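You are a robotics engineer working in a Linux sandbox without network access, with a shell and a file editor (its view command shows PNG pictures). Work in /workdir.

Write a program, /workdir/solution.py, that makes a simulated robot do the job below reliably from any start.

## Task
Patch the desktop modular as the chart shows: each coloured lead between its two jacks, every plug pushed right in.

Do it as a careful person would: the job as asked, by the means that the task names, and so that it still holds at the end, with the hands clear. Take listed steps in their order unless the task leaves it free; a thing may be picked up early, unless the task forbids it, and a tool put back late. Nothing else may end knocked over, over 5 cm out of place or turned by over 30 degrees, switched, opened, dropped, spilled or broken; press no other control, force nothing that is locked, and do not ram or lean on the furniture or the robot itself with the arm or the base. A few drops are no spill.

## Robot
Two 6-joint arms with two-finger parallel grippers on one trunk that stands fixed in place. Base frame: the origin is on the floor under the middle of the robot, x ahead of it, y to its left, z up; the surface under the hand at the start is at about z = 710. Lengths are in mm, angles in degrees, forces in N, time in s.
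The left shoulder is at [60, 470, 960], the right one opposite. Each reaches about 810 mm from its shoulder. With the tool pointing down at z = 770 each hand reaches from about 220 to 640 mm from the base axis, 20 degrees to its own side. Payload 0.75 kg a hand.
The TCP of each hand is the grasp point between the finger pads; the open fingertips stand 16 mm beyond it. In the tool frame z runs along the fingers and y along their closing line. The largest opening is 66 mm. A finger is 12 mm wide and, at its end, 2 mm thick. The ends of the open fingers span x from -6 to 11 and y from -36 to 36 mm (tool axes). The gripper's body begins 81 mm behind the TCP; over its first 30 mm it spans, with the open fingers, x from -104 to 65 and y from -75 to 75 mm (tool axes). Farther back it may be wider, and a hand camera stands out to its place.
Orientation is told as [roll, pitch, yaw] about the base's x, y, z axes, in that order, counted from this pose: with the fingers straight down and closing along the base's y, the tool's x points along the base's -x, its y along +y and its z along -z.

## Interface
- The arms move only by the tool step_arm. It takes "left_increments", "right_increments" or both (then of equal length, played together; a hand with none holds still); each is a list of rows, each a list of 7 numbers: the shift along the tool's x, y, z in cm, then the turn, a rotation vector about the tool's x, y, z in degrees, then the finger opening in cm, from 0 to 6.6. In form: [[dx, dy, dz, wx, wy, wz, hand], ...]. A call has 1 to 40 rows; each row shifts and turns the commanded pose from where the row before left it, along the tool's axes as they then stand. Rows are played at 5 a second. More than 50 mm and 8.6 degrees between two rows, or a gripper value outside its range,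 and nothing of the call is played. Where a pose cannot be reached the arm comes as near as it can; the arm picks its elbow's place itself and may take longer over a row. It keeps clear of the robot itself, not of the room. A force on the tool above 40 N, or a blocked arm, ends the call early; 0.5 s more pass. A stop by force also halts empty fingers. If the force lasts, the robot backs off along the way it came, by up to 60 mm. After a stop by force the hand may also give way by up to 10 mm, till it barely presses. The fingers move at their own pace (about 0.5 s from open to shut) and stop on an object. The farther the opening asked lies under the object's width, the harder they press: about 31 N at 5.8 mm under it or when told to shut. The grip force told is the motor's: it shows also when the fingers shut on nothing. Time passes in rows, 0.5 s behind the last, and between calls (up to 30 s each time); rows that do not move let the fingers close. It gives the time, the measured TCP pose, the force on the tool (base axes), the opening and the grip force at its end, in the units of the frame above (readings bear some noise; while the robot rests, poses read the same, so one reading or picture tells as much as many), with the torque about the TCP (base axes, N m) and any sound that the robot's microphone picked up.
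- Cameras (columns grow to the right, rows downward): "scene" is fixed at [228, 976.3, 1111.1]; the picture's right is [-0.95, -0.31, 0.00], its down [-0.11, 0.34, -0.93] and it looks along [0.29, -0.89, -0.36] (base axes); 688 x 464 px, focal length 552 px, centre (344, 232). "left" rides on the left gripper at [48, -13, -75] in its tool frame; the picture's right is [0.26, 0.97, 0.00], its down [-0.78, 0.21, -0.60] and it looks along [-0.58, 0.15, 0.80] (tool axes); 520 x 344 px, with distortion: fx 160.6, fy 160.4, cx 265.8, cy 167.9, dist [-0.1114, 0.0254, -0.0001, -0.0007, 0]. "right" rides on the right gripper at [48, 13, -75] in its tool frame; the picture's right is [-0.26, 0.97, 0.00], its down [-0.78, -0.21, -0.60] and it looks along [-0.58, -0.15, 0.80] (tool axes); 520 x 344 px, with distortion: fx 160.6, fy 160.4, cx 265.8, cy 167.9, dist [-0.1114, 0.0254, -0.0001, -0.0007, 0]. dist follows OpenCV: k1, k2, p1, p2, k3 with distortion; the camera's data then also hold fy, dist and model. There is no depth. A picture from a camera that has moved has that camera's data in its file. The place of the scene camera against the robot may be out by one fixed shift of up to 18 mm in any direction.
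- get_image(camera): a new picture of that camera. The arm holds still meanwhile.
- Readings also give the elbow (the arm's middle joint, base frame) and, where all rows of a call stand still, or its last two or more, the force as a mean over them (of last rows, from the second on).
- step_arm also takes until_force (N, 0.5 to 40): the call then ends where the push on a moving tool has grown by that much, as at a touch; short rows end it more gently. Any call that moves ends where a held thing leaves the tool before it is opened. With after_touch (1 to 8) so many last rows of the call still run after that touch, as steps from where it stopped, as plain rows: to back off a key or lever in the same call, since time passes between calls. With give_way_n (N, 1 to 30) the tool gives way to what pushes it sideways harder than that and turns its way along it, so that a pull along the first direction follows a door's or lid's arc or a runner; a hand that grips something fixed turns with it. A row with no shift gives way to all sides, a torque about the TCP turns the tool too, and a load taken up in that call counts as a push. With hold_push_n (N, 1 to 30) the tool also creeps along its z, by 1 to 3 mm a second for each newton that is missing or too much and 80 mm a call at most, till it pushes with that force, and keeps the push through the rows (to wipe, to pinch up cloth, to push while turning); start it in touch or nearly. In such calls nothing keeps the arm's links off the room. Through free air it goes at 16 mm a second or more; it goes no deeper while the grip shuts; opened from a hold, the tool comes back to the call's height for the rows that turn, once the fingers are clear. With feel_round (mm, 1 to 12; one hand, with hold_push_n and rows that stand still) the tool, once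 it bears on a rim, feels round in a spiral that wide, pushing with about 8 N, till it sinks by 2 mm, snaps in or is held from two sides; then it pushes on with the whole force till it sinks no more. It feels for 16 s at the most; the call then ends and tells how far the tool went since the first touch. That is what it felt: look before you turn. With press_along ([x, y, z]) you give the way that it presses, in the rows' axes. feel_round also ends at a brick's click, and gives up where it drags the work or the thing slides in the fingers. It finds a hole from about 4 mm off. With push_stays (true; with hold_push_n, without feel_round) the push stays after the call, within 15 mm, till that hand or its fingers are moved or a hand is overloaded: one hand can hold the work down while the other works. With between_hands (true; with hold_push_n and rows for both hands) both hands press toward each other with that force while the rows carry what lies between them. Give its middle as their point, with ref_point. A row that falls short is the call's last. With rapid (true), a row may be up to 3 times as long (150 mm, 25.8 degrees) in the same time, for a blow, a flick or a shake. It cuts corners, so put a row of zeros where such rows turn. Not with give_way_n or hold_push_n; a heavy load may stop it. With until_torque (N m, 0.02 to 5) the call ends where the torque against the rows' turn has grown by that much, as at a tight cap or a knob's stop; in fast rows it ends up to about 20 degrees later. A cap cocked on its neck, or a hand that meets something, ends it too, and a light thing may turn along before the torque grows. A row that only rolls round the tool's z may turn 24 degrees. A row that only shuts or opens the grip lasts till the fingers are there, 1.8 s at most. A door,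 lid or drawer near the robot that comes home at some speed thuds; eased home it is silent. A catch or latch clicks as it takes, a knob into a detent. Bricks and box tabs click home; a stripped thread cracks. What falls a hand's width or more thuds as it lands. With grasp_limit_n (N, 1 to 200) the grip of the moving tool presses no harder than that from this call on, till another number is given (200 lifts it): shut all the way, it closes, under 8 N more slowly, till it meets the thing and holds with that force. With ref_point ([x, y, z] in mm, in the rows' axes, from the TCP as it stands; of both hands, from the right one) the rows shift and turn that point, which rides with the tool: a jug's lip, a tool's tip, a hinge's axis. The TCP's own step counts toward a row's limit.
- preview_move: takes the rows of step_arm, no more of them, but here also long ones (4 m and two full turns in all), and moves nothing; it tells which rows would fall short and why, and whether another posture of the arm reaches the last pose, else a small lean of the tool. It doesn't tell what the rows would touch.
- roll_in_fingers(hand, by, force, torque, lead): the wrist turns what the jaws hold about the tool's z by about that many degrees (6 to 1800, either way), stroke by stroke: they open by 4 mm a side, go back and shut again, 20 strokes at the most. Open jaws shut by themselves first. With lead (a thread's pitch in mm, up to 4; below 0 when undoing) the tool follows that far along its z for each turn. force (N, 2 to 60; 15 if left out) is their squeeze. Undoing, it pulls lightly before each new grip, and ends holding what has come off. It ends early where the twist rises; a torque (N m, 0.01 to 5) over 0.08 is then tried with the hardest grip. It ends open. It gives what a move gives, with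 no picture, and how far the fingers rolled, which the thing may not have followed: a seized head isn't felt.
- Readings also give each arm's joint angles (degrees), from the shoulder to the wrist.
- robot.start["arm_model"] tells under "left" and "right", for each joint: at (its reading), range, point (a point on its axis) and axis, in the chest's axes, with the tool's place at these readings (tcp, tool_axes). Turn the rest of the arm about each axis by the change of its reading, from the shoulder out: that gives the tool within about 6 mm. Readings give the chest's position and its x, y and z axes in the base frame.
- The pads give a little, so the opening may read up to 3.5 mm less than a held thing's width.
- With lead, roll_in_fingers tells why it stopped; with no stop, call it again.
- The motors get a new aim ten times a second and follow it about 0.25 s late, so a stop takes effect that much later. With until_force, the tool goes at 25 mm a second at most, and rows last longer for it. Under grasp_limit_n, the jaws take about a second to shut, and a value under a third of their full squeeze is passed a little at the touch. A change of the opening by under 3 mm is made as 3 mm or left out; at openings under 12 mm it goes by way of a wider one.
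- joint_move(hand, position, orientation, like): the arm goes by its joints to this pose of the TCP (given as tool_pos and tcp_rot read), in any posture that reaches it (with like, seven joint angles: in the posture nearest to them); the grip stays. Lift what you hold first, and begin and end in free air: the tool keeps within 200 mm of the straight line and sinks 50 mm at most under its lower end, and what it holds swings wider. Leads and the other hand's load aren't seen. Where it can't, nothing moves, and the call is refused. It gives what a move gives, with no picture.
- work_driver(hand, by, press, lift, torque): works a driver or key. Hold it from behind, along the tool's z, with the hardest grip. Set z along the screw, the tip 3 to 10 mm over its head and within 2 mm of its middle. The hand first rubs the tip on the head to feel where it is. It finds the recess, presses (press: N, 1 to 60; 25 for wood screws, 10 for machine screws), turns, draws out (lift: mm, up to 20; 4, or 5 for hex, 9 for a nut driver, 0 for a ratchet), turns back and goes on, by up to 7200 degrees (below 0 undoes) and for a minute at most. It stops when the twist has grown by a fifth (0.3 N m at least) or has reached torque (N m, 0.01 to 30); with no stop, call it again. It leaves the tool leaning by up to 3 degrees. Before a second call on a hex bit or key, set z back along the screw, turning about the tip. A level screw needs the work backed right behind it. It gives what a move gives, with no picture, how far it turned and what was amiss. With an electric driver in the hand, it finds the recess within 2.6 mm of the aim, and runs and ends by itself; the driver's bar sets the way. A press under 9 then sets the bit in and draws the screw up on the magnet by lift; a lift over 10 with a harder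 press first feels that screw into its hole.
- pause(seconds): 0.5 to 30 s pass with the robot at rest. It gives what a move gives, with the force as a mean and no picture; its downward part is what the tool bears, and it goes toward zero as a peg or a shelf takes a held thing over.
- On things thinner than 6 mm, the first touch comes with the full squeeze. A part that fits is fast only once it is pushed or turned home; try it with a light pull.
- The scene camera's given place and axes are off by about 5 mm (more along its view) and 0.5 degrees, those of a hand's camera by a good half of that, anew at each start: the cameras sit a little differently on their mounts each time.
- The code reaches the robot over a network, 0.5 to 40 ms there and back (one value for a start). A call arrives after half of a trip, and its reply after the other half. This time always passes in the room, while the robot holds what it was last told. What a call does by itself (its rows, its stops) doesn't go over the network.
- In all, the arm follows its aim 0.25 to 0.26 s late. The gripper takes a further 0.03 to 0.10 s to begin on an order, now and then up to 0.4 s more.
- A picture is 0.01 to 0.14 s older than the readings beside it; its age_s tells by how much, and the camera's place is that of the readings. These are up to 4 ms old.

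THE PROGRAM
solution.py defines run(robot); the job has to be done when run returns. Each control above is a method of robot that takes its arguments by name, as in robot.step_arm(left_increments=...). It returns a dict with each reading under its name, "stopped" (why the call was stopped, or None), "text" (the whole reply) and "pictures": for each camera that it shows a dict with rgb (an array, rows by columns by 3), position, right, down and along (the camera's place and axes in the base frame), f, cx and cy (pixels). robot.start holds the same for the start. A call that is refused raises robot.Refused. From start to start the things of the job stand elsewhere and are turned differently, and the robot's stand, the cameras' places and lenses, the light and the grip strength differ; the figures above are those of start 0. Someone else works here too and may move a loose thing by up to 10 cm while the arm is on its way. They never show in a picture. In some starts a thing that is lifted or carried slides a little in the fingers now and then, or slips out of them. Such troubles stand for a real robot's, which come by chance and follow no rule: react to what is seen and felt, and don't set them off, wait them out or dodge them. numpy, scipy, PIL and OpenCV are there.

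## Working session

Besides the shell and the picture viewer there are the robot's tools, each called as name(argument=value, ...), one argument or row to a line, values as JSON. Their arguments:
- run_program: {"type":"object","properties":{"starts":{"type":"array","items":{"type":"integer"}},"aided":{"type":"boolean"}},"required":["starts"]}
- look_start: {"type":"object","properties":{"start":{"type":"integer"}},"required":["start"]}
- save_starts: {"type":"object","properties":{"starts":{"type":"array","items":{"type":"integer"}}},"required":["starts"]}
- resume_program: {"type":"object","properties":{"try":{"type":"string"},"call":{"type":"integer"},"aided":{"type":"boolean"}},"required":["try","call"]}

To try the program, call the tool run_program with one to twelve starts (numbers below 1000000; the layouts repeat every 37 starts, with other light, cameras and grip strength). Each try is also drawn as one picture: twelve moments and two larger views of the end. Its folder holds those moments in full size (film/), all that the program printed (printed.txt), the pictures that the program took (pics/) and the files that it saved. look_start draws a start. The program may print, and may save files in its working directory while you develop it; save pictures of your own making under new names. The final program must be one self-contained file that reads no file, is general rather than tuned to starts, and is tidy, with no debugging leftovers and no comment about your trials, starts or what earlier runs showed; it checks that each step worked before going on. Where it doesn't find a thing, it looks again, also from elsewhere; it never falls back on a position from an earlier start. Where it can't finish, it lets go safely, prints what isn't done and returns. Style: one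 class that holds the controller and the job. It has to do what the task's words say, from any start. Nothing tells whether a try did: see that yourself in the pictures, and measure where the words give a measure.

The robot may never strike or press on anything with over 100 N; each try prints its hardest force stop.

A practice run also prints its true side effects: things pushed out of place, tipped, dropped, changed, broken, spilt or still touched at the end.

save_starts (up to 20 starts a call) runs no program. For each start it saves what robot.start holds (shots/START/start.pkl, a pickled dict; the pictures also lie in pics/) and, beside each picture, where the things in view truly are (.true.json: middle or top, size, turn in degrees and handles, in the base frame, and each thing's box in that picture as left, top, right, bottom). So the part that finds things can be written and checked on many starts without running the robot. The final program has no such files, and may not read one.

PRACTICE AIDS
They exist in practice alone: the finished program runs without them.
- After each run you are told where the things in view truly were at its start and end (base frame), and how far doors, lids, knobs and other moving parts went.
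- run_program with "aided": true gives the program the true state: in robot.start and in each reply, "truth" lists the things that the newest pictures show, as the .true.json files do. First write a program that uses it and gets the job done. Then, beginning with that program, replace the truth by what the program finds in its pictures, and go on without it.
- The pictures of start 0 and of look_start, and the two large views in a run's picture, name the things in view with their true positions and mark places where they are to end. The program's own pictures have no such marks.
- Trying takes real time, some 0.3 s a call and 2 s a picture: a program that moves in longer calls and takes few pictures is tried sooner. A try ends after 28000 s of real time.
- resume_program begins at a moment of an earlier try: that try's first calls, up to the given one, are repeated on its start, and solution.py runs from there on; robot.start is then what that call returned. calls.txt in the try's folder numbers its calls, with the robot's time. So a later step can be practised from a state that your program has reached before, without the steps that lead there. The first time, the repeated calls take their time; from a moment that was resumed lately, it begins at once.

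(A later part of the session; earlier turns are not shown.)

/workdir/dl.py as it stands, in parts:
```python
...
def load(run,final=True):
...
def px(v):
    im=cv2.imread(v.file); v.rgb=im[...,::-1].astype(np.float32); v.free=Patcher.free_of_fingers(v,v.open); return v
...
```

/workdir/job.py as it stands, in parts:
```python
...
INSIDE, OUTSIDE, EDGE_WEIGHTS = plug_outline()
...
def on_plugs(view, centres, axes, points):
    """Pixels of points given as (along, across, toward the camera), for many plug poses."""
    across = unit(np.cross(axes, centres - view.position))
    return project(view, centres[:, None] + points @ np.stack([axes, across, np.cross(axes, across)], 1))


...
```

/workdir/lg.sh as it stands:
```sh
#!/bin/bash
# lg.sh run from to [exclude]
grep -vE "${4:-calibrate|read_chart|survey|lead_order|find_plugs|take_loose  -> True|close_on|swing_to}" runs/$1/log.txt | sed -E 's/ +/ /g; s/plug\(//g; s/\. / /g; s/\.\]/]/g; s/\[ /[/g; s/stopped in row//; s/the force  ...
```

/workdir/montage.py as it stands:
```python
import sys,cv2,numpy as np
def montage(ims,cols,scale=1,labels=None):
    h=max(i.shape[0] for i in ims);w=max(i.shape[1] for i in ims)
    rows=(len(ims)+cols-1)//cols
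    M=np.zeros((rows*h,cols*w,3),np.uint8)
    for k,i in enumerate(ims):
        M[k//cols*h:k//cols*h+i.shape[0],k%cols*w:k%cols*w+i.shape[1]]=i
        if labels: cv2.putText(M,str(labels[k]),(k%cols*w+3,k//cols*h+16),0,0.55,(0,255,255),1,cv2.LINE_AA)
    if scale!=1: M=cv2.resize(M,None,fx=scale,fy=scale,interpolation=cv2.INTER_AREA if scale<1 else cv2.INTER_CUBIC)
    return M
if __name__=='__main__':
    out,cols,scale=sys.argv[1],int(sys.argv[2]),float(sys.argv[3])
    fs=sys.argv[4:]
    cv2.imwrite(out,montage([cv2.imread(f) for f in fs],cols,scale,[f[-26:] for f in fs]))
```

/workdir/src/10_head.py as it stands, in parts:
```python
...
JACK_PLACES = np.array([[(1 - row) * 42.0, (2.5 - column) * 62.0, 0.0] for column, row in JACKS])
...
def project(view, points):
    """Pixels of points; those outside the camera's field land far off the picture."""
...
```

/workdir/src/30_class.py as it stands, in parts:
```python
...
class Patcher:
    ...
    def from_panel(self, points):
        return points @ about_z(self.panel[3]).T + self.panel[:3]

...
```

run_program(
  starts=[3,5,17,18,27,1],
  aided=true,
)

```text
start 3: the program ran to its end; ended at 508 s after 359 calls; force stops 0; side effects: none; picture: runs/026_start3/film.png
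truly, at the start (base frame, mm): blue patch lead middle [436.0, 470.0, 713.0]; blue patch plug middle [583.0, 484.0, 717.0], turned -92.0 degrees; blue patch plug middle [582.0, 444.0, 717.0], turned -92.0 degrees; orange patch lead middle [456.0, 325.0, 713.0]; orange patch plug middle [601.0, 357.0, 717.0], turned -85.0 degrees; orange patch plug middle [604.0, 317.0, 717.0], turned -85.0 degrees; yellow patch lead middle [407.0, 260.0, 713.0]; yellow patch plug middle [555.0, 271.0, 717.0], turned -94.0 degrees; yellow patch plug middle [552.0, 231.0, 717.0], turned -94.0 degrees; purple patch lead middle [415.0, -241.0, 713.0]; purple patch plug middle [564.0, -238.0, 717.0], turned -97.0 degrees; purple patch plug middle [559.0, -278.0, 717.0], turned -97.0 degrees; green patch lead middle [412.0, -330.0, 713.0]; green patch plug middle [560.0, -317.0, 717.0], turned -93.0 degrees; green patch plug middle [558.0, -356.0, 717.0], turned -93.0 degrees; red patch lead middle [404.0, -423.0, 713.0]
truly, at the end (base frame, mm): blue patch lead middle [436.0, 470.0, 713.0]; blue patch plug middle [583.0, 484.0, 717.0], turned -92.0 degrees; blue patch plug middle [582.0, 444.0, 717.0], turned -92.0 degrees; orange patch lead middle [486.0, -24.0, 802.0]; orange patch plug middle [418.0, -38.0, 754.0], turned 125.0 degrees; orange patch plug middle [452.0, 88.0, 774.0], turned -43.0 degrees; yellow patch lead middle [404.0, 181.0, 749.0]; yellow patch plug middle [446.0, 150.0, 754.0], turned 85.0 degrees; purple patch lead middle [433.0, -192.0, 748.0]; purple patch plug middle [468.0, -159.0, 754.0], turned 95.0 degrees; green patch lead middle [412.0, -330.0, 713.0]; green patch plug middle [560.0, -317.0, 717.0], turned -93.0 degrees; green patch plug middle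 [558.0, -356.0, 717.0], turned -93.0 degrees; red patch lead middle [404.0, -423.0, 713.0]; red patch plug middle [551.0, -445.0, 717.0], turned -106.0 degrees; red patch plug middle [540.0, -483.0, 717.0], turned -106.0 degrees
dev cap
seated 3 moves 9 setbacks 4 real 854

start 5: the program ran to its end; ended at 589 s after 439 calls; force stops 0; side effects: none; picture: runs/026_start5/film.png
truly, at the start (base frame, mm): blue patch lead middle [402.0, 458.0, 713.0]; blue patch plug middle [547.0, 428.0, 717.0], turned -110.0 degrees; blue patch plug middle [534.0, 390.0, 717.0], turned -110.0 degrees; orange patch lead middle [501.0, 283.0, 713.0]; orange patch plug middle [646.0, 314.0, 717.0], turned -86.0 degrees; orange patch plug middle [649.0, 274.0, 717.0], turned -86.0 degrees; yellow patch lead middle [501.0, 213.0, 713.0]; yellow patch plug middle [648.0, 231.0, 717.0], turned -91.0 degrees; yellow patch plug middle [648.0, 191.0, 717.0], turned -91.0 degrees; purple patch lead middle [466.0, -289.0, 713.0]; purple patch plug middle [615.0, -288.0, 717.0], turned -101.0 degrees; purple patch plug middle [607.0, -327.0, 717.0], turned -101.0 degrees; green patch lead middle [587.0, -366.0, 713.0]; green patch plug middle [732.0, -328.0, 717.0], turned -87.0 degrees; green patch plug middle [734.0, -368.0, 717.0], turned -87.0 degrees; red patch lead middle [561.0, -506.0, 713.0]
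truly, at the end (base frame, mm): blue patch lead middle [402.0, 458.0, 713.0]; blue patch plug middle [547.0, 428.0, 717.0], turned -110.0 degrees; blue patch plug middle [534.0, 390.0, 717.0], turned -110.0 degrees; orange patch lead middle [501.0, 283.0, 713.0]; orange patch plug middle [646.0, 314.0, 717.0], turned -86.0 degrees; orange patch plug middle [649.0, 274.0, 717.0], turned -86.0 degrees; yellow patch lead middle [464.0, 32.0, 767.0]; yellow patch plug middle [476.0, 104.0, 754.0], turned 83.0 degrees; yellow patch plug middle [538.0, 99.0, 752.0], turned -147.0 degrees; purple patch lead middle [484.0, -178.0, 760.0]; purple patch plug middle [464.0, -161.0, 752.0], turned -69.0 degrees; purple patch plug middle [486.0, -206.0, 754.0], turned 86.0 degrees; green patch lead middle [451.0, -30.0, 871.0]; green patch plug middle [435.0, 103.0, 754.0], turned -85.0 degrees; green patch plug middle [526.0, -142.0, 754.0], turned -167.0 degrees; red patch lead middle [561.0, -506.0, 713.0]
dev cap
seated 4 moves 16 setbacks 10 real 933

start 17: the program ran to its end; ended at 541 s after 372 calls; force stops 1, the hardest at 40 N; side effects: ms orange lead a is still touched; ms orange lead is still touched; picture: runs/026_start17/film.png
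truly, at the start (base frame, mm): blue patch lead middle [309.0, 403.0, 713.0]; blue patch plug middle [462.0, 404.0, 717.0], turned -91.0 degrees; blue patch plug middle [445.0, 365.0, 717.0], turned -95.0 degrees; orange patch lead middle [388.0, 311.0, 713.0]; orange patch plug middle [534.0, 313.0, 717.0], turned -96.0 degrees; orange patch plug middle [535.0, 274.0, 717.0], turned -98.0 degrees; yellow patch lead middle [417.0, 221.0, 713.0]; yellow patch plug middle [565.0, 226.0, 717.0], turned -96.0 degrees; yellow patch plug middle [561.0, 186.0, 717.0], turned -96.0 degrees; purple patch lead middle [425.0, -277.0, 713.0]; purple patch plug middle [574.0, -274.0, 717.0], turned -97.0 degrees; purple patch plug middle [569.0, -314.0, 717.0], turned -97.0 degrees; green patch lead middle [381.0, -405.0, 713.0]; green patch plug middle [523.0, -364.0, 717.0], turned -82.0 degrees; green patch plug middle [529.0, -403.0, 717.0], turned -82.0 degrees; red patch lead middle [553.0, -409.0, 713.0]
truly, at the end (base frame, mm): blue patch lead middle [309.0, 403.0, 713.0]; blue patch plug middle [462.0, 404.0, 717.0], turned -91.0 degrees; blue patch plug middle [445.0, 365.0, 717.0], turned -95.0 degrees; orange patch lead middle [415.0, -216.0, 780.0]; orange patch plug middle [444.0, -325.0, 782.0], turned 27.0 degrees; orange patch plug middle [408.0, -74.0, 754.0], turned -161.0 degrees; yellow patch lead middle [411.0, 152.0, 750.0]; yellow patch plug middle [450.0, 112.0, 754.0], turned 72.0 degrees; purple patch lead middle [418.0, -228.0, 747.0]; purple patch plug middle [577.0, -264.0, 717.0], turned -100.0 degrees; purple patch plug middle [451.0, -198.0, 754.0], turned 105.0 degrees; green patch lead middle [381.0, -405.0, 713.0]; green patch plug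 middle [523.0, -364.0, 717.0], turned -82.0 degrees; green patch plug middle [529.0, -403.0, 717.0], turned -82.0 degrees; red patch lead middle [553.0, -409.0, 713.0]; red patch plug middle [682.0, -345.0, 717.0], turned -102.0 degrees
dev cap
seated 3 moves 10 setbacks 6 real 964

start 18: the program ran to its end; ended at 597 s after 415 calls; force stops 0; side effects: none; picture: runs/026_start18/film.png
truly, at the start (base frame, mm): blue patch lead middle [344.0, 399.0, 713.0]; blue patch plug middle [489.0, 431.0, 717.0], turned -85.0 degrees; blue patch plug middle [493.0, 391.0, 717.0], turned -85.0 degrees; orange patch lead middle [409.0, 337.0, 713.0]; orange patch plug middle [562.0, 347.0, 717.0], turned -88.0 degrees; orange patch plug middle [548.0, 302.0, 717.0], turned -98.0 degrees; yellow patch lead middle [434.0, 252.0, 713.0]; yellow patch plug middle [580.0, 275.0, 717.0], turned -91.0 degrees; yellow patch plug middle [582.0, 235.0, 717.0], turned -90.0 degrees; purple patch lead middle [506.0, -230.0, 713.0]; purple patch plug middle [656.0, -237.0, 717.0], turned -106.0 degrees; purple patch plug middle [645.0, -276.0, 717.0], turned -106.0 degrees; green patch lead middle [397.0, -351.0, 713.0]; green patch plug middle [541.0, -314.0, 717.0], turned -84.0 degrees; green patch plug middle [545.0, -354.0, 717.0], turned -84.0 degrees; red patch lead middle [478.0, -416.0, 713.0]
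truly, at the end (base frame, mm): blue patch lead middle [344.0, 399.0, 713.0]; blue patch plug middle [489.0, 431.0, 717.0], turned -85.0 degrees; blue patch plug middle [493.0, 391.0, 717.0], turned -85.0 degrees; orange patch lead middle [457.0, 209.0, 755.0]; orange patch plug middle [454.0, 159.0, 766.0], turned -17.0 degrees; orange patch plug middle [562.0, 338.0, 717.0], turned -173.0 degrees; yellow patch lead middle [443.0, 63.0, 783.0]; yellow patch plug middle [412.0, 159.0, 754.0], turned 89.0 degrees; yellow patch plug middle [453.0, 97.0, 754.0], turned -4.0 degrees; purple patch lead middle [508.0, -235.0, 726.0]; purple patch plug middle [416.0, -127.0, 752.0], turned 63.0 degrees; green patch lead middle [397.0, -351.0, 713.0]; green patch plug middle [545.0, -354.0, 717.0], turned -84.0 degrees; red patch lead middle [478.0, -416.0, 713.0]; red patch plug middle [626.0, -424.0, 717.0], turned -101.0 degrees; red patch plug middle [618.0, -464.0, 717.0], turned -101.0 degrees
dev cap
seated 2 moves 15 setbacks 15 real 860

start 27: the program ran to its end; ended at 506 s after 398 calls; force stops 0; side effects: none; picture: runs/026_start27/film.png
truly, at the start (base frame, mm): blue patch lead middle [355.0, 486.0, 713.0]; blue patch plug middle [496.0, 442.0, 717.0], turned -115.0 degrees; blue patch plug middle [479.0, 405.0, 717.0], turned -115.0 degrees; orange patch lead middle [513.0, 323.0, 713.0]; orange patch plug middle [639.0, 368.0, 717.0], turned -58.0 degrees; orange patch plug middle [660.0, 334.0, 717.0], turned -58.0 degrees; yellow patch lead middle [423.0, 277.0, 713.0]; yellow patch plug middle [571.0, 279.0, 717.0], turned -97.0 degrees; yellow patch plug middle [566.0, 239.0, 717.0], turned -97.0 degrees; purple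 patch lead middle [511.0, -266.0, 713.0]; purple patch plug middle [650.0, -214.0, 717.0], turned -77.0 degrees; purple patch plug middle [659.0, -253.0, 717.0], turned -77.0 degrees; green patch lead middle [436.0, -335.0, 713.0]; green patch plug middle [580.0, -303.0, 717.0], turned -85.0 degrees; green patch plug middle [584.0, -342.0, 717.0], turned -86.0 degrees; red patch lead middle [419.0, -482.0, 713.0]
truly, at the end (base frame, mm): blue patch lead middle [355.0, 486.0, 713.0]; blue patch plug middle [496.0, 442.0, 717.0], turned -115.0 degrees; blue patch plug middle [479.0, 405.0, 717.0], turned -115.0 degrees; orange patch lead middle [513.0, 323.0, 713.0]; orange patch plug middle [639.0, 368.0, 717.0], turned -58.0 degrees; orange patch plug middle [661.0, 334.0, 717.0], turned -58.0 degrees; yellow patch lead middle [480.0, 128.0, 774.0]; yellow patch plug middle [452.0, 159.0, 756.0], turned 68.0 degrees; yellow patch plug middle [491.0, 95.0, 754.0], turned 31.0 degrees; purple patch lead middle [422.0, -132.0, 774.0]; purple patch plug middle [400.0, -87.0, 754.0], turned -61.0 degrees; purple patch plug middle [439.0, -151.0, 758.0], turned 64.0 degrees; green patch lead middle [359.0, -375.0, 716.0]; green patch plug middle [506.0, -333.0, 717.0], turned -74.0 degrees; green patch plug middle [461.0, -322.0, 718.0], turned -94.0 degrees; red patch lead middle [419.0, -482.0, 713.0]
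dev cap
seated 4 moves 8 setbacks 5 real 875

start 1: the program ran to its end; ended at 511 s after 397 calls; force stops 0; side effects: none; picture: runs/026_start1/film.png
truly, at the start (base frame, mm): blue patch lead middle [417.0, 490.0, 713.0]; blue patch plug middle [565.0, 481.0, 717.0], turned -101.0 degrees; blue patch plug middle [558.0, 442.0, 717.0], turned -101.0 degrees; orange patch lead middle [509.0, 309.0, 714.0]; orange patch plug middle [656.0, 364.0, 717.0], turned -73.0 degrees; orange patch plug middle [646.0, 323.0, 717.0], turned -69.0 degrees; yellow patch lead middle [478.0, 252.0, 715.0]; yellow patch plug middle [618.0, 273.0, 717.0], turned -95.0 degrees; yellow patch plug middle [631.0, 235.0, 717.0], turned -91.0 degrees; purple patch lead middle [458.0, -234.0, 713.0]; purple patch plug middle [606.0, -234.0, 717.0], turned -98.0 degrees; purple patch plug middle [601.0, -274.0, 717.0], turned -98.0 degrees; green patch lead middle [468.0, -346.0, 713.0]; green patch plug middle [614.0, -319.0, 717.0], turned -88.0 degrees; green patch plug middle [615.0, -359.0, 717.0], turned -88.0 degrees; red patch lead middle [512.0, -498.0, 713.0]
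truly, at the end (base frame, mm): blue patch lead middle [417.0, 490.0, 713.0]; blue patch plug middle [565.0, 481.0, 717.0], turned -101.0 degrees; blue patch plug middle [558.0, 442.0, 717.0], turned -101.0 degrees; orange patch lead middle [489.0, -67.0, 776.0]; orange patch plug middle [417.0, -23.0, 754.0], turned 82.0 degrees; orange patch plug middle [501.0, -147.0, 758.0], turned 29.0 degrees; yellow patch lead middle [516.0, 110.0, 764.0]; yellow patch plug middle [542.0, 246.0, 728.0], turned -101.0 degrees; yellow patch plug middle [557.0, 245.0, 728.0], turned -120.0 degrees; purple patch lead middle [445.0, -106.0, 775.0]; purple patch plug middle [417.0, -85.0, 754.0], turned -118.0 degrees; purple patch plug middle [459.0, -147.0, 754.0], turned 88.0 degrees; green patch lead middle [468.0, -346.0, 713.0]; green patch plug middle [614.0, -319.0, 717.0], turned -88.0 degrees; green patch plug middle [615.0, -359.0, 717.0], turned -88.0 degrees; red patch lead middle [512.0, -498.0, 713.0]
dev cap
seated 3 moves 8 setbacks 2 real 894
```

```bash
cd /workdir; W=230 ./lg.sh 026_start3 0 999 'calibrate|read_chart|survey|lead_order|find_plugs|take_loose  -> True|close_on|swing_to|hover|enter_jack.*\]$'
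```

```text
21 STOP step_arm "out of reach, approached as far as the arm can: row 6 (row 6: the arm can't take that pose from this posture; short by 23.0 mm and 5.0 degrees)"
47 STOP step_arm "out of reach, approached as far as the arm can: row 5 (row 5: the arm can't take that pose from this posture; short by 34.0 mm and 5.0 degrees)"
63 ==== yellow t 109 cpu 16 rss 291
67 plan_move -> (grasp(left tilt 45 (0, '[560 268 717] yaw -4 s 1.66)') m 1.3), (0, 1))
74 L [0.3 0.4 -2.4] F [-9.2 4.6 12.2] -> 2.44
77 C([45.9 -0.3 -1.2 -0.1 0.1] p 0.91 m 0.78 e 0.83) open 12.5 [([554, 267, 778], 90), ([552, 228, 716], 90)]
80 ring 5 off [0.2 0.4 0 ] 
82 L [-0.2 -1 -6.3] F [-4.5 5.2 3.4] -> 6.30
85 slide 15 9:0N(0.1,-0.9) 12:1N(-0.1,-1.0) 16:1N(-0.2,-1.0)
92 heard snap
92 slide 39 17:3N(-0.0,-1.3) 17:6N(-0.0,-1.1) 17:9N(-0.1,-0.7) 18:11N(-0.0,-0.3) 19:13N(0.2,-0.2) 26:9N(-0.4,0.0) 29:11N(-0.3,-0.3)
97 M (0, 1)[(754, 0)] -> (-1.50, 0.99)
97 ==== yellow t 181 cpu 19 rss 291
101 plan_move -> None
101 ==== purple t 185 cpu 19 rss 291
106 plan_move -> (grasp(right tilt 45 (0, '[563 -281 717] yaw 353 s 1.77)') m 1.4), (5, 1))
113 L [0.5 0.8 -2.9] F [-8.1 -4.4 6.1] -> 2.91
116 C([46.7 0.1 1.3 -0.1 -0.5] p 0.93 m 0.76 e 0.93) open 12.5 [([564, -236, 716], 90), ([559, -274, 778], 90)]
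119 ring 3 off [0.7 0.1 0 ] 
123 L [1.4 0.5 -5.4] F [-3.2 -5.4 4.1] -> 5.43
128 slide 15 9:0N(1.0,-0.2) 12:-0N(1.4,0.1) 12:2N(1.3,0.4) 14:3N(1.0,-0.5) 18:4N(0.5,-0.6)
136 heard snap
136 slide 39 19:3N(0.7,0.5) 19:6N(0.8,0.6) 20:8N(0.6,-0.1) 20:10N(0.6,0.3) 22:11N(0.8,-0.1) 25:12N(0.6,0.2) 29:12N(1.0,0.1) 31:14N(0.8,-0.1)
141 M (5, 1)[(754, 1)] -> (0.00, 0.99)
141 ==== purple t 277 cpu 23 rss 291
145 plan_move -> None
145 ==== orange t 283 cpu 23 rss 291
150 plan_move -> (grasp(left tilt 45 (0, '[607 353 717] yaw 3 s 1.59)') m 1.2), (0, 0))
157 L [3.5 -0.5 -2.4] F [-12.4 3.2 11 ] -> 2.37
160 C([45.7 -1.1 -0.1 0.2 -1.3] p 0.80 m 0.89 e 0.81) open 12.5 [([601, 357, 776], 90), ([604, 314, 716], 90)]
164 ring 6 off [0.4 -0 0 ] 
166 L [1.3 -0.7 -6.1] F [-12 5 3.4] -> 6.10
170 slide 15 9:1N(1.4,-0.6) 11:2N(0.8,-0.3) 14:3N(1.4,-0.4) 17:4N(1.1,-0.2)
171 slide 17 17:3N(0.8,0.3)
176 M (0, 0)[(766, 0)] -> (10.00, 0.83)
176 ==== orange t 358 cpu 27 rss 291
180 plan_move -> (grasp(left tilt 15 (-10, '[607 263 717] yaw 42 s 1.80)') m 0.2), (1, 1))
187 L [1.5 -0.6 1.9] F [-11.1 5 7.6] -> -1.87
190 C([16 -1.7 -0.1 0.7 -0.1] p 0.98 m 0.99 e 0.84) open 11.9 [([489, 153, 766], 0), ([599, 268, 777], 81)]
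193 ring 3 off [-0.8 0.7 0 ] 
197 L [-1 -1.3 -1.9] F [-6.1 9.3 10.4] -> 1.87
201 L [1.5 -0.5 -0.2] F [-7.8 10.5 10.6] -> -0.78
204 L [-1.5 -0.8 -5 ] F [-2.2 7 6 ] -> 4.83
207 slide 15 7:2N(-1.4,-1.1) 7:6N(-1.2,-1.1) 7:10N(-1.0,-1.4)
211 L [1.6 -0.6 -1.2] F [-8 11.1 11.9] -> 0.17
215 L [0.2 -0.3 -4.6] F [-3.3 6.2 5.9] -> 3.43
219 slide 15 7:3N(0.7,0.8) 9:4N(0.8,0.4) 9:7N(1.0,0.2) 9:10N(1.6,0.1)
224 slide 17 10:3N(1.5,-0.1) 9:5N(1.7,0.1) 9:6N(1.7,0.2) 9:8N(1.7,0.4) 10:9N(1.8,0.5)
229 M (1, 1)[(774, 1)] -> (19.00, 0.70)
229 ==== orange t 504 cpu 31 rss 291
229 plan_move -> (grasp(left tilt 36 (0, 0) m 1.4), (3, 2))
232 M (0, 0)[(766, 1)] -> (10.00, 0.89)
232 ring 3 off [0.6 -0.9 0 ] 
235 grip_standing -> [494.5 149.1 744.4]
240 slide 3 20:-5N(0.1,-0.3) 20:-9N(0.1,-0.2) 20:-12N(0.1,-0.2) 14:-12N(0.1,0.8) -5:-0N(2.5,5.9)
241 take_standing
244 ring 11 off [-0.6 1 0 ] 
249 L [1.3 -1.9 -2.9] F [-4.8 13.2 5.5] -> 2.94
254 L [1.4 -1.2 -3.5] F [-4.9 13.5 5.3] -> 2.02
260 L [1.4 -0.8 -3.8] F [-4.1 11.3 8.1] -> 0.86
264 L [0.7 -1.4 -3.1] F [-3.6 10.3 8 ] -> -0.12
268 L [1.8 -0.7 -4.2] F [-2.8 10.2 6.2] -> 1.15
272 L [0.5 -0.7 -2.8] F [-4.7 10.4 6.8] -> -0.47
276 L [1.9 -0.8 -3.9] F [-4.1 10.5 7.5] -> 0.77
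280 L [1.8 -0.5 -3.6] F [-3.5 9.7 7.7] -> 0.26
285 L [-0.9 -0 -2.2] F [-7.1 13.8 9.4] -> -1.34
290 L [-0.9 -2.5 -2.4] F [-5.3 9.9 9 ] -> -0.89
294 L [-1.6 -1.9 -2.3] F [-5.8 12.3 7.9] -> -0.75
298 L [-0.6 -1.8 -2.3] F [-5 12.8 8.2] -> -0.71
300 enter_jack (3, 2) q [68 46 72 115 -49 -82] -> None
308 L [3.9 -0.4 1.7] F [-7 5.5 17.8] -> -1.73
310 lay_down ([424.1 330.3 719.1]) -> None
310 ==== orange t 735 cpu 36 rss 291
314 plan_move -> (grasp(left tilt 45 (0, '[463 434 717] yaw 27 s 1.76)') m 1.4), (3, 2))
324 L [-0.4 -0.7 -2.5] F [-7.6 1.6 10.9] -> 2.48
327 C([47.8 1.1 0.2 -0.2 0.6] p 0.82 m 0.88 e 0.49) open 11.8 [([459, 436, 781], 91), ([450, 89, 774], 1)]
331 ring 8 off [-0 0 0] 
333 L [1.7 -0.3 -3 ] F [-8 8.5 6.3] -> 3.04
337 slide 15 3:2N(2.1,0.0) 3:4N(1.9,-0.1) 3:7N(1.4,-0.4) 3:10N(0.4,-0.5)
340 L [0.8 -0 -4.1] F [-10.3 8.5 5.4] -> 2.55
343 L [1.9 -0.5 -6.6] F [-6.9 6.7 4.7] -> 3.42
347 slide 15 9:1N(1.4,-1.0) 12:2N(0.9,-1.3) 14:3N(0.9,-1.0) 19:2N(0.5,-1.1)
354 heard snap
354 slide 39 20:3N(0.3,-0.8) 21:5N(0.1,-0.5) 22:7N(0.5,0.2) 22:10N(0.4,0.5) 24:11N(-0.3,-0.1) 30:11N(-0.3,-0.0) 33:11N(-0.3,-0.1)
359 M (3, 2)[(754, 1)] -> (-1.00, 0.96)
359 ==== orange t 854 cpu 40 rss 404
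```

```bash
cd /workdir && for s in 5 18; do echo == $s; W=200 ./lg.sh 026_start$s 55 999 'calibrate|read_chart|survey|lead_order|find_plugs|take_loose  -> True|close_on|swing_to|hover|enter_jack.*\]$|heard|take_standing  -> True|grip_standing  -> \[|====' | sed -E 's/ F \[.*//; s/plan_move -> //; s/\([-0-9.]+,[-0-9.]+\) / /g; s/open 1[0-9.]+ .*//' | awk '{ if ($2=="L") {printf "%s ", $3" "$4" "$5} else {printf "\n%s ", $0} }'; done
```

```text
== 5

63 (grasp(left tilt 45 (0, '[651 228 717] yaw -1 s 1.49)') m 1.2), (0, 1)) [-0.1 -0.7 -1.2] 
74 C([44.7 0.9 -1.5 0.5 -0 ] p 0.90 m 0.76 e 0.79)  
78 ring 5 off [0.9 0.4 0 ]  [2.5 -0.5 -0.2] [2.4 -2.1 0.5] [2.4 -2.8 0.8] [2.5 0.1 -4.7] 
95 slide 15 7:1N 9:2N 10:4N 14:5N 16:7N(0.5,0.8) 
102 slide 39 16:4N 17:6N 18:10N 19:12N 19:15N 27:12N 29:14N(-0.3,0.8) 
107 M (0, 1)[(754, 0)] -> (0.00, 0.98) 
111 (grasp(left tilt 33 (-20, '[664 166 717] yaw 347 s 1.23)') m -0.4), (1, 0)) [0.6 1 4.1] 
119 C([45.5 -1.1 -0.3 0.6 1.9] p 0.77 m 0.59 e 0.57)  
122 ring 3 off [0.5 0 0 ]  [3.8 -0.7 -1.2] [3 -1.5 -2.3] [3.8 -0.4 -3.2] [2.2 -1.3 -3.8] [0.8 -1.1 -4.7] [0.9 0.2 -5.3] [0.3 -0.6 -6.5] 
161 slide 15 8:1N 8:1N 8:2N 8:3N 9:4N 9:5N 10:7N 23:2N(-0.3,5.3) 
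169 slide 39 26:0N 27:2N 30:2N 33:2N 34:3N 37:2N 38:4N 41:3N(7.0,6.8) 
174 M (1, 0)[] -> (-4.00, 0.17) 
174 (grasp(left tilt 36 (1, 0) m 1.5), (1, 0)) 
177 M (1, 0)[] -> (-2.50, 0.17) 
182 grip_standing -> None 
186 None 
191 (grasp(right tilt 45 (0, '[609 -331 717] yaw 350 s 1.87)') m 1.3), (5, 1)) [2.8 2.3 -3 
201 C([48.5 0.1 0.8 -0.2 1.5] p 0.93 m 0.64 e 0.74)  
204 ring 4 off [-0.5 -0.1 0 ]  [3 0.4 -3.9] 
214 slide 15 6:-1N 8:0N 10:1N 11:4N 15:3N 17:3N(1.1,-0.6) 
221 slide 39 17:4N 18:6N 18:9N 19:10N 22:11N 26:10N 29:10N(0.7,-0.3) 
226 M (5, 1)[(754, 1)] -> (0.00, 0.99) 
230 (grasp(right tilt 15 (20, '[620 -279 717] yaw 352 s 1.86)') m -0.4), (4, 2)) [0.4 -1 3.5] 
238 C([40.8 -1.9 -0.9 -1.4 -0.9] p 0.70 m 0.71 e 0.62)  
241 ring 10 off [0 -0.2 0 ]  [1.3 0.8 -2.8] [0.6 0.7 -3.6] [1.9 -1.3 -5.5] [0.3 -0.3 -6.3] 
259 slide 15 7:3N 7:5N 7:7N 8:8N 22:0N(-6.1,-4.9) 
265 slide 39 26:1N 28:3N 30:4N 33:6N 37:6N 39:7N(1.0,0.3) 
270 M (4, 2)[(764, 56)] -> (8.50, 0.64) 
270 (grasp(right tilt 36 (4, 2) m 1.6), (4, 2)) 
273 M (4, 2)[(764, 56)] -> (6.50, 0.66) 
273 ring 7 off [-0.6 0.5 0 ]  
282 slide 39 26:2N 28:2N 30:5N 35:4N 37:6N 40:7N(1.6,-0.4) 
287 M (4, 2)[(757, 74)] -> (5.50, 0.56) 
287 (grasp(right tilt 36 (4, 2) m 1.6), (4, 2)) 
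290 M (4, 2)[(757, 74)] -> (8.00, 0.61) 
290 ring 9 off [-0 0.5 0 ]  
299 grip_standing -> None 
299 (grasp(right tilt 36 (4, 2) m 1.5), (4, 2)) 
302 M (4, 2)[(757, 74)] -> (4.00, 0.58) 
302 ring 7 off [-0.3 0.2 0 ]  
311 grip_standing -> None 
311 (grasp(right tilt 36 (4, 2) m 1.5), (4, 2)) 
314 M (4, 2)[(757, 74)] -> (5.50, 0.08) 
319 grip_standing -> None 
319 (grasp(right tilt 36 (4, 2) m 1.4), (4, 2)) 
322 M (4, 2)[(757, 74)] -> (6.50, 0.30) 
322 ring 6 off [0.1 0.9 0 ]  
331 grip_standing -> None 
331 (grasp(right tilt 54 (4, 2) m 1.3), (4, 2)) 
334 M (4, 2)[(757, 74)] -> (-5.00, 0.44) 
334 ring 3 off [-0.6 0.3 0 ]  
347 grip_standing -> None 
347 (grasp(right tilt 54 (4, 2) m 1.3), (4, 2)) 
350 M (4, 2)[] -> (19.50, 0.00) 
355 grip_standing -> None 
359 (grasp(right tilt 40 (0, '[735 -372 717] yaw 4 s 1.57)') m 1.0), (4, 0)) [-0.8 0.4 -3.1] 
373 C([41.8 -0.2 1.5 0.1 -0.3] p 0.69 m 0.74 e 0.92)  
377 ring 4 off [-0.4 -0.1 0 ]  [1.6 -0.8 -5.9] 
383 slide 15 9:1N 11:2N 14:2N 17:3N(1.2,-0.3) 
391 slide 39 17:2N 17:4N 17:5N 19:6N 19:9N 20:11N 26:8N 30:7N(0.4,-0.2) 
396 M (4, 0)[(754, 0)] -> (-0.50, 0.79) 
400 (grasp(right tilt 33 (10, '[735 -296 717] yaw 353 s 1.53)') m 0.1), (0, 2)) [2.6 0.2 0.3] 
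410 C([34.6 -0.1 2.2 0.4 -1 ] p 0.56 m 0.80 e 0.87)  
414 ring 5 off [3 0.9 0 ]  [3.7 0.9 0.4] [1.8 0.3 -4.2] 
425 slide 15 7:-1N 8:0N 10:2N 14:2N 15:2N(0.6,0.4) 
434 slide 39 16:1N 16:2N 16:3N 16:4N 18:5N 21:5N 22:7N 26:8N 29:8N(0.2,0.7) 
439 M (0, 2)[(754, 1)] -> (0.00, 0.84) == 18

61 (grasp(left tilt 45 (0, '[583 279 717] yaw 0 s 1.67)') m 1.3), (0, 1)) [0.5 -1 -1.9] 
71 C([45.9 2 -1 0.5 0.9] p 0.89 m 0.79 e 0.80)  
74 ring 2 off [-0.2 0.7 0 ]  [1.2 -0.2 -4.7] 
81 slide 15 7:2N 9:4N 12:6N 16:6N(0.6,1.0) 
88 slide 39 16:4N 17:6N 18:8N 20:10N 22:12N 26:11N 29:14N(0.2,0.4) 
93 M (0, 1)[(754, 1)] -> (-0.50, 0.97) 
97 (grasp(left tilt 3 (0, '[581 223 717] yaw 7 s 1.62)') m 0.1), None) [1.8 0.2 0.4] 
107 C([-2 0.7 -0.3 0 -0.1] p 0.88 m 0.97 e 0.90)  [-1.5 2.9 2.6] 
116 lay_down ([438.5 303.3 719.7]) -> None 
120 (grasp(left tilt 33 (0, '[442 313 717] yaw 41 s 1.70)') m 1.2), (1, 0)) [0.9 -1.7 -1.5] 
131 C([32.6 0.1 -0.8 -0.7 -0.2] p 0.91 m 0.82 e 0.83)  
134 ring 2 off [0.8 0.3 0 ]  [0.4 -0.9 -5.9] 
141 slide 15 8:2N 9:5N 12:5N 15:6N(0.3,-0.8) 
151 slide 39 15:3N 16:5N 16:8N 17:10N 17:13N 17:16N 18:18N 21:19N 25:20N 28:21N(-0.2,-0.0) 
156 M (1, 0)[(754, 0)] -> (-1.00, 0.98) 
161 (grasp(right tilt 45 (0, '[650 -274 734] yaw 345 pitch -0 s 1.08)') m 1.6), (5, 1)) [-0.2 -0.2 -4.1] 
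171 take_loose -> False 
175 (grasp(right tilt 33 (0, '[655 -270 717] yaw 345 s 1.83)') m 1.2), (5, 1)) [1.4 0.3 0.3] 
184 C([33.5 0.2 2.4 -0.2 -0.6] p 0.64 m 0.72 e 0.91)  
187 ring 3 off [-1.3 -0 0 ]  [3 2.2 -0.9] [3.8 1.9 -1.1] [3.6 1.7 -1.3] [3.4 2.1 -1.4] [2.6 -0.5 -2.1] [2.1 -0 -3.1] [1.5 -0.2 -4.1] [-0.9 -0.6 -5 
224 slide 15 5:3N 6:5N 6:7N 6:10N(2.7,-1.9) [-0.4 0.3 -6.8] 
233 slide 15 7:3N 7:5N 7:8N 7:11N(2.5,-1.6) [-0.1 -0.7 -8.4] 
242 slide 15 9:4N 9:6N 10:8N 11:10N(5.8,-4.4) 
254 slide 39 18:-3N 20:-1N 20:1N 21:2N 22:3N 28:1N 31:1N 33:-0N 34:3N 37:3N 39:4N 42:3N(8. 
259 M (5, 1)[(752, 83)] -> (-4.50, 0.39) 
259 (grasp(right tilt 36 (5, 1) m 1.6), (5, 1)) 
263 M (5, 1)[(752, 83)] -> (-4.50, 0.47) 
263 ring 6 off [-1.7 -0 0 ]  
272 grip_standing -> None 
272 (grasp(right tilt 36 (5, 1) m 1.6), (5, 1)) 
276 M (5, 1)[(752, 83)] -> (-1.50, 0.32) 
276 ring 6 off [-1.1 -0.8 0 ]  
286 grip_standing -> None 
286 (grasp(right tilt 36 (5, 1) m 1.5), (5, 1)) 
289 M (5, 1)[(752, 83)] -> (-2.50, 0.08) 
294 grip_standing -> None 
294 (grasp(right tilt 36 (5, 1) m 1.5), (5, 1)) 
297 M (5, 1)[(752, 83)] -> (-2.50, 0.38) 
297 ring 5 off [-0.3 -1.2 0 ]  
310 grip_standing -> None 
310 (grasp(right tilt 36 (5, 1) m 1.5), (5, 1)) 
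313 M (5, 1)[(752, 83)] -> (-1.50, 0.40) 
313 ring 3 off [0.4 -0.1 0 ]  
323 grip_standing -> None 
323 (grasp(right tilt 36 (5, 1) m 1.4), (5, 1)) 
326 M (5, 1)[(752, 83)] -> (-3.50, 0.25) 
331 grip_standing -> None 
331 (grasp(right tilt 36 (5, 1) m 1.4), (5, 1)) 
334 M (5, 1)[(752, 83)] -> (-3.50, 0.47) 
334 ring 7 off [-2.2 -1.2 0 ]  
345 grip_standing -> None 
346 STOP step_arm "out of reach, approached as far as the arm can: row 3 (row 3: the arm can't take that pose from this posture; short by 21.0 mm and 4.0 degrees)" 
352 (grasp(left tilt 45 (0, '[563 350 717] yaw 3 s 1.41)') m 1.3), (0, 0)) [2.5 -1.2 -1.7] 
363 C([45.3 -0.2 0.3 0.9 -0.1] p 0.70 m 0.89 e 0.73)  
366 ring 5 off [0.3 -0.1 0 ]  [1.2 0.4 -5.5] 
374 slide 15 9:0N 10:2N 10:4N 12:6N 15:6N(1.2,0.3) 
377 slide 17 15:5N 15:7N 16:10N(0.7,0.3) 
382 M (0, 0)[(766, 1)] -> (11.00, 0.93) 
386 (grasp(left tilt 25 (0, '[596 269 717] yaw 25 s 1.62)') m 1.1), (1, 1)) [-0.2 1.5 -0.8] 
396 C([24.7 0.4 1.2 0.1 -0.2] p 0.91 m 0.96 e 0.84)  
400 ring 1 off [-0.1 1.1 0 ]  
404 guide miss [-2.2 3.7 -4.4] 
405 enter_jack (1, 1) q [68 46 78 -65 82 125] -> None [-1.3 -0.4 -1.2] 
415 lay_down ([595.3 346.3 715.9]) -> None 
```

```bash
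cd /workdir && for s in 3 17 1 27; do echo == $s; grep -B1 -E 'plan_move.*None$' runs/026_start$s/log.txt | grep find_plugs | cut -c1-190; grep calibrate runs/026_start$s/log.txt | tail -1 | cut -c1-50; done
```

```text
== 3
101  find_plugs [([446, 150, 754], 0), ([558, 223, 717], 90)] -> (plug([564. 220. 717.] yaw 11 pitch 0 s 1.42))
145  find_plugs [([591, -221, 717], 90), ([468, -159, 754], 1)] -> (plug([ 595. -223.  717.] yaw -5 pitch 0 s 1.82))
44  calibrate [461.9  -7.3 744.4   3.7] [ 0.2 -0.1
== 17
120  find_plugs [([450, 112, 754], 1), ([565, 179, 717], 90)] -> (plug([566. 173. 718.] yaw 7 pitch 0 s 1.49))
161  find_plugs [([577, -266, 717], 90), ([451, -198, 754], 1)] -> (plug([ 573. -270.  718.] yaw 351 pitch 0 s 1.84))
63  calibrate [448.7 -48.1 744.9  -0.1] [ 0.3  0.2
== 1
42  calibrate [461.8   6.1 742.9  -0.1] [-0.   0.1
== 27
42  calibrate [440.6  -0.5 745.2  -3.2] [-2.6 -0.9
```

```bash
cd /workdir && for s in 17 27 1; do echo == $s; W=200 ./lg.sh 026_start$s 55 999 'calibrate|read_chart|survey|lead_order|find_plugs|take_loose  -> True|close_on|swing_to|hover|enter_jack.*\]$|heard|take_standing  -> True|grip_standing  -> \[|====|sight_jack' | sed -E 's/ F \[.*//; s/plan_move -> //; s/\([-0-9.]+,[-0-9.]+\) / /g; s/open 1[0-9.]+ .*//; s/\(grasp\(//' | awk '{ if ($2=="L") {printf "%s ", $3" "$4" "$5} else if ($2=="M") {printf "%s", $0} else {printf "\n%s ", $0} }'; done
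```

```text
== 17

82 left tilt 45 (0, '[565 220 718] yaw -6 s 1.54)') m 1.2), (0, 1)) [-0.5 -1.6 -2.2] 
93 C([45.2 0.2 -1.2 0.4 0.7] p 0.84 m 0.73 e 0.82)  [2.8 -0.6 -0 [1.1 0.7 -5 
106 slide 15 8:1N 10:3N 13:4N 15:4N(0.5,0.4) 
111 slide 39 15:4N 15:7N 18:8N 22:9N 27:8N(-0.3,0.7) 116 M (0, 1)[(754, 1)] -> (-0.50, 0.99)
120 None 
125 right tilt 45 (0, '[566 -319 718] yaw 353 s 1.77)') m 1.3), (5, 1)) [0.7 1.4 -3.3] 
135 C([45.6 0.5 1.1 -0.6 -0.9] p 0.95 m 0.83 e 0.94)  [2.2 -1.2 -5.9] 
145 slide 15 8:2N 12:2N 14:3N 18:2N(1.7,-1.6) 
152 slide 39 18:4N 19:5N 21:6N 22:8N 25:8N 29:9N 31:11N(1.0,-0.8) 157 M (5, 1)[(754, 1)] -> (0.00, 0.98)
161 None 
166 left tilt 45 (0, '[534 308 718] yaw 354 s 1.27)') m 1.3), (0, 2)) [4.2 -1.3 -2.2] 
176 C([45.5 1.2 -0.7 1 -0.1] p 0.68 m 0.70 e 0.77)  [-0.1 0.5 -5.9] 
186 slide 15 9:1N 10:4N 14:4N 15:8N(0.7,0.8) 
189 slide 17 15:5N 17:7N 19:9N(0.6,0.8) 194 M (0, 2)[(763, 1)] -> (7.50, 0.86)
198 left tilt 33 (0, '[396 86 786] yaw 123 pitch -32 s 0.87)') m 1.3), (3, 2)) 
200 take_loose -> False 
230 left tilt 15 (0, '[580 225 718] yaw 35 s 1.52)') m 0.8), (3, 2)) [0.1 -0.3 -0.6] 
240 C([14.2 0.8 1.3 0.7 -0.7] p 0.86 m 0.95 e 0.84)  [2.5 -0.8 -1 [1.5 -0.2 -3 [0.9 -0.1 -3.1] [-0.1 -0.1 -5.4] 
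264 slide 15 8:1N 10:1N 13:2N 14:3N 16:5N(0.9,0.3) 
274 slide 39 16:3N 17:5N 17:7N 17:9N 18:11N 18:14N 18:17N 19:20N 20:23N 20:27N(0.2,2.0) 
297 slide 39 22:2N 22:2N 22:2N 22:3N 22:4N 22:5N 22:7N 22:8N 22:9N 22:10N 22:12N 22:13N 22:1 
299 STOP step_arm ' 1 (left hand): FORCE 40 N  
300 slide 39 23:infN(0.4,0.9) 306 M (3, 2)[(761, 1)] -> (4.50, 0.72)
306 right tilt 36 (3, 2) m 1.6), (3, 2)) 310 M (3, 2)[(761, 1)] -> (5.00, 0.97)
317 slide 39 25:4N 27:5N 31:4N(0.4,0.2) 322 M (3, 2)[(754, 1)] -> (-0.50, 0.97)
322 right tilt 36 (0, 2) m 1.5), (5, 0)) 325 M (0, 2)[(763, 1)] -> (7.00, 0.83)
338 slide 3 23:-2N 22:-4N 21:-7N 21:-10N 19:-13N 19:-18N(-0.3,0.9) 
345 slide 3 14:1N 12:-2N 12:-7N 11:-10N 11:-14N 10:-18N(-0.9,1.8) 
347 slide 3 -12:14N(2.6,4.4) [5.6 -5.1 2.2] 
359 enter_jack (5, 0) q [13 37 89 -119 -67 59] -> None [1.3 1.9 0.2] 
372 lay_down ([429.2 -346.1 718 ]) -> None == 27

57 left tilt 45 (0, '[568 272 718] yaw -8 s 1.51)') m 1.2), (0, 1)) [1.6 0.2 0.3] 
66 C([47.9 0.2 -1.5 0.2 -2 ] p 0.80 m 0.53 e 0.76)  [0.8 -1.6 -5.4] 
77 slide 15 10:-2N 11:-1N 11:3N 15:2N(-1.2,-0.2) 
84 slide 39 18:1N 18:7N 19:9N 21:10N 21:14N 21:17N 30:10N(-1.5,0.3) 89 M (0, 1)[(756, 1)] -> (0.00, 0.98)
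93 left tilt 15 (-20, '[573 223 718] yaw 8 s 1.47)') m -0.6), (1, 1)) [0.9 0.6 3.9] 
101 C([16.8 0.5 0.5 0.1 -0.1] p 0.90 m 0.75 e 0.86)  [0 -0.3 -5 
113 slide 15 9:-1N 11:3N 14:3N 18:3N(0.1,0.0) 
116 slide 17 18:-4N 17:-7N 15:-11N(-0.5,-0.0) 121 M (1, 1)[(769, 1)] -> (14.00, 0.83)
121 left tilt 36 (1, 1) m 1.6), (1, 0)) 124 M (1, 1)[(769, 1)] -> (14.00, 0.94)
130 slide 3 16:-4N 14:-6N 2:1N(2.1,-1.6) [2.3 -0.8 -4.3] 
143 slide 15 6:2N 9:1N 12:2N 16:1N(1.7,0.7) 
151 slide 39 17:2N 18:4N 18:6N 18:8N 21:8N 24:9N 28:9N 31:10N(1.0,0.3) 156 M (1, 0)[(754, 0)] -> (-0.50, 0.96)
161 right tilt 25 (0, '[656 -258 718] yaw 13 s 1.82)') m 1.1), (5, 1)) [0.3 0.6 -0.4] 
172 C([24.9 1.8 2 0.4 -0.8] p 0.83 m 0.88 e 0.93)  [-0.1 2.1 -0.3] [0.4 1.8 -0.4] [2.3 0.2 -3.8] 
189 slide 15 9:-1N 11:0N 14:-2N 16:1N(2.0,-0.3) 
202 slide 39 17:2N 18:4N 19:4N 20:8N 22:8N 26:6N 27:10N 27:12N 27:15N 27:18N 28:20N 28:24N  
215 slide 39 27:4N 27:5N 27:7N 28:9N 28:11N 28:13N 28:15N 28:17N 28:20N 28:23N 28:25N 28:28N(4.5,0.1) 
223 slide 39 27:6N 27:10N 28:13N 28:17N 28:21N 29:23N 30:26N(1.3,0.8) 228 M (5, 1)[(758, 1)] -> (4.00, 0.93)
232 right tilt 25 (0, '[635 -203 718] yaw 5 s 1.81)') m 1.1), (4, 2)) [3.8 2 -0.2] 
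242 C([24.2 2.5 1.1 0.2 -0.3] p 0.80 m 0.90 e 0.90)  [2.4 -0.2 -4.4] 
254 slide 15 5:1N 7:2N 10:3N 11:6N 14:7N 16:9N(0.8,0.5) 
263 slide 39 16:4N 16:6N 17:8N 17:12N 17:15N 17:18N 17:22N 17:26N 17:29N(1.0,0.8) 
285 slide 39 17:3N 17:3N 17:4N 17:5N 17:5N 17:7N 17:8N 17:8N 17:10N 17:12N 17:13N 17:15N 17: 
294 slide 39 17:4N 18:7N 18:11N 19:14N 19:17N 19:21N 20:25N 23:27N(-0.7,0.8) 300 M (4, 2)[(761, 1)] -> (6.50, 0.90)
300 right tilt 36 (4, 2) m 1.6), (4, 2)) 303 M (4, 2)[(761, 1)] -> (7.50, 0.96)
312 slide 39 23:5N 23:8N 23:11N 23:14N 27:15N 30:16N(-0.2,-0.3) 317 M (4, 2)[(754, 0)] -> (-0.50, 0.97)
321 right tilt 45 (0, '[575 -348 718] yaw 4 s 1.62)') m 1.2), (4, 0)) [-0.6 -0.9 -1.1] 
331 C([46.2 2.4 0.8 0.4 -0.8] p 0.91 m 0.74 e 0.90)  [0.6 -1.8 -0.5] [1.2 -3 -0.4] [-0.4 -1.9 -0.5] [0.5 -1.5 -0.5] [0.1 -2.2 -0.6] [0.2 -0.8 -0.6] [-0.2 0 -0.5] [-2.6 -2.5 -0.6] [3 -1.1 -1 [-1.4 -2.9 -0.6] [-2.6 -1.7 -0.4] [-1 -0 -0.6] 
386 enter_jack (4, 0) q [27 44 68 -133 -69 78] -> None [1.3 2.7 -0.6] 
398 lay_down ([443.1 -338.5 717.6]) -> None == 1

70 right tilt 45 (0, '[602 -277 716] yaw 352 s 1.79)') m 1.3), (5, 1)) [-0.3 -1.5 -3.3] 
80 C([47.1 1.1 0.3 0.2 -0.8] p 0.95 m 0.71 e 0.93)  [2.1 -1 -4.9] 
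90 slide 15 8:-0N 10:1N 11:3N 15:2N 18:3N(1.6,-0.9) 
96 slide 39 18:4N 18:6N 19:9N 23:8N 27:7N 30:8N(1.0,-0.7) 101 M (5, 1)[(754, 1)] -> (1.00, 0.98)
105 right tilt 15 (20, '[606 -225 716] yaw 346 s 1.80)') m -0.6), (4, 2)) [1.1 -0.1 2.8] 
114 C([16.3 1.5 1.7 -0.2 1.2] p 0.61 m 0.62 e 0.89)  [1.9 0.3 -3.6] 
125 slide 15 5:2N 8:4N 12:4N 16:5N(0.0,-0.4) 
134 slide 39 17:4N 18:5N 18:9N 18:12N 19:14N 19:18N 19:22N 20:25N 21:31N(0.1,-1.1) 
147 slide 39 21:3N 21:6N 21:9N 21:11N 20:13N 21:14N 21:17N 21:18N 21:20N 21:22N 23:23N 23: 
152 slide 39 23:6N 23:11N 23:15N 31:13N(-2.2,-1.0) 157 M (4, 2)[(754, 1)] -> (-0.50, 0.89)
162 left tilt 45 (0, '[659 362 716] yaw 17 s 1.56)') m 1.3), (0, 0)) [0.2 0.5 -2.7] 
172 C([47.5 0.3 -0.4 0.9 -0.4] p 0.77 m 0.89 e 0.72)  [1.8 1.5 -4.5] 
184 slide 15 6:2N 10:3N 12:6N 15:5N(1.1,2.0) 
186 slide 17 16:4N 17:6N(0.9,1.8) 191 M (0, 0)[(767, 1)] -> (12.50, 0.95)
195 left tilt 40 (0, '[685 298 716] yaw 19 s 1.40)') m 1.3), (1, 0)) [1.6 1.8 -2.1] 
205 C([42.9 1.5 -0.7 0.7 -0.8] p 0.60 m 0.90 e 0.69)  [1.5 0.5 -3.7] 
216 slide 15 7:1N 10:4N 12:7N 15:8N(0.3,1.8) 
219 slide 17 16:3N 17:7N 18:9N(0.3,1.2) 224 M (1, 0)[(767, 0)] -> (12.00, 0.95)
224 left tilt 36 (0, 0) m 1.6), (3, 2)) 227 M (0, 0)[(767, 1)] -> (12.50, 0.90)
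236 slide 3 18:-5N 18:-7N 16:-10N 14:-12N -4:-1N(3.9,-3.0) [1.7 0 -3.4] 
249 slide 15 6:1N 10:3N 12:4N 15:5N 17:6N(0.9,1.3) 
258 slide 39 18:3N 18:5N 19:7N 19:9N 20:12N 20:16N 20:19N 24:19N 29:19N(0.2,1.1) 263 M (3, 2)[(754, 1)] -> (0.50, 0.86)
263 right tilt 36 (1, 0) m 1.0), (5, 0)) 267 M (1, 0)[(767, 1)] -> (11.00, 0.86)
277 slide 3 19:-3N 19:-6N 19:-9N 18:-11N 17:-14N 16:-18N(1.1,-0.4) 
283 slide 3 16:-4N 16:-8N 15:-11N 14:-15N 9:-20N(3.9,-0.4) 
287 slide 3 8:-2N 6:-5N -3:-4N(1.8,1.6) [1.3 -0.9 -3.9] 
299 slide 15 8:-1N 10:1N 12:3N 13:4N 15:7N 19:5N(1.5,-0.3) 
319 slide 39 19:1N 19:2N 20:2N 20:3N 20:3N 20:5N 20:6N 20:8N 20:10N 20:11N 21:11N 21:12N(0 
338 slide 39 28:1N 29:1N 29:2N 29:3N 28:3N 29:5N 29:6N 29:8N 29:9N 29:10N 29:12N 29:13N(2. 
353 slide 39 29:2N 29:2N 29:3N 29:5N 29:7N 29:8N 29:10N 29:12N 29:14N 29:16N 29:18N(-2.0,- 359 M (5, 0)[(758, 1)] -> (4.50, 0.89)
359 right tilt 36 (5, 0) m 1.4), (5, 0)) 362 M (5, 0)[(758, 1)] -> (3.00, 0.86)
374 slide 39 27:5N 27:10N 27:14N 27:17N 27:22N 27:26N 27:30N(0.0,-0.3) 
383 slide 39 27:3N 27:5N 27:8N 27:11N 27:15N 27:19N 27:23N 27:27N(2.1,-0.2) 
391 slide 39 27:4N 27:8N 27:12N 27:16N 27:19N 27:24N 27:29N(-1.8,-1.1) 397 M (5, 0)[(758, 1)] -> (3.00, 0.92)
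```

```bash
cd /workdir
cat > t_v.py <<'EOF'
import sys
from dl import *
ims=[];lab=[]
for a in sys.argv[1:]:
    run,n=a.split(':'); b,V=load(run); v=min(V,key=lambda v:abs(v.n-int(n))); px(v)
    im=(255*(v.rgb[...,::-1]/255)**0.65).astype(np.uint8)[40:240,150:390]; S=2.2; im=cv2.resize(im,None,fx=S,fy=S,interpolation=cv2.INTER_CUBIC)
    P=lambda p:tuple(np.round((p-[150,40]+0.5)*S-0.5).astype(int))
    if getattr(v,'hold',None) is not None:
        h=v.hold; tcp,ax=v.tool; c=tcp+ax@h.centre
        for p in on_plugs(v,c[None],(ax@h.axis)[None],(INSIDE+OUTSIDE)/2)[0]: cv2.circle(im,P(p),1,(0,0,255),-1)
    for p in np.clip(project(v,b.from_panel(JACK_PLACES)),-999,999): cv2.circle(im,P(p),2,(0,255,0),-1)
    ims.append(im); lab.append(f'{run[9:]}:{v.n}')
cv2.imwrite('v.png',montage(ims,3,1,lab))
EOF
python3 t_v.py 026_start27:227 026_start1:358 026_start1:396 026_start27:334 026_start3:244 026_start18:187
```

```text
(no output)
```

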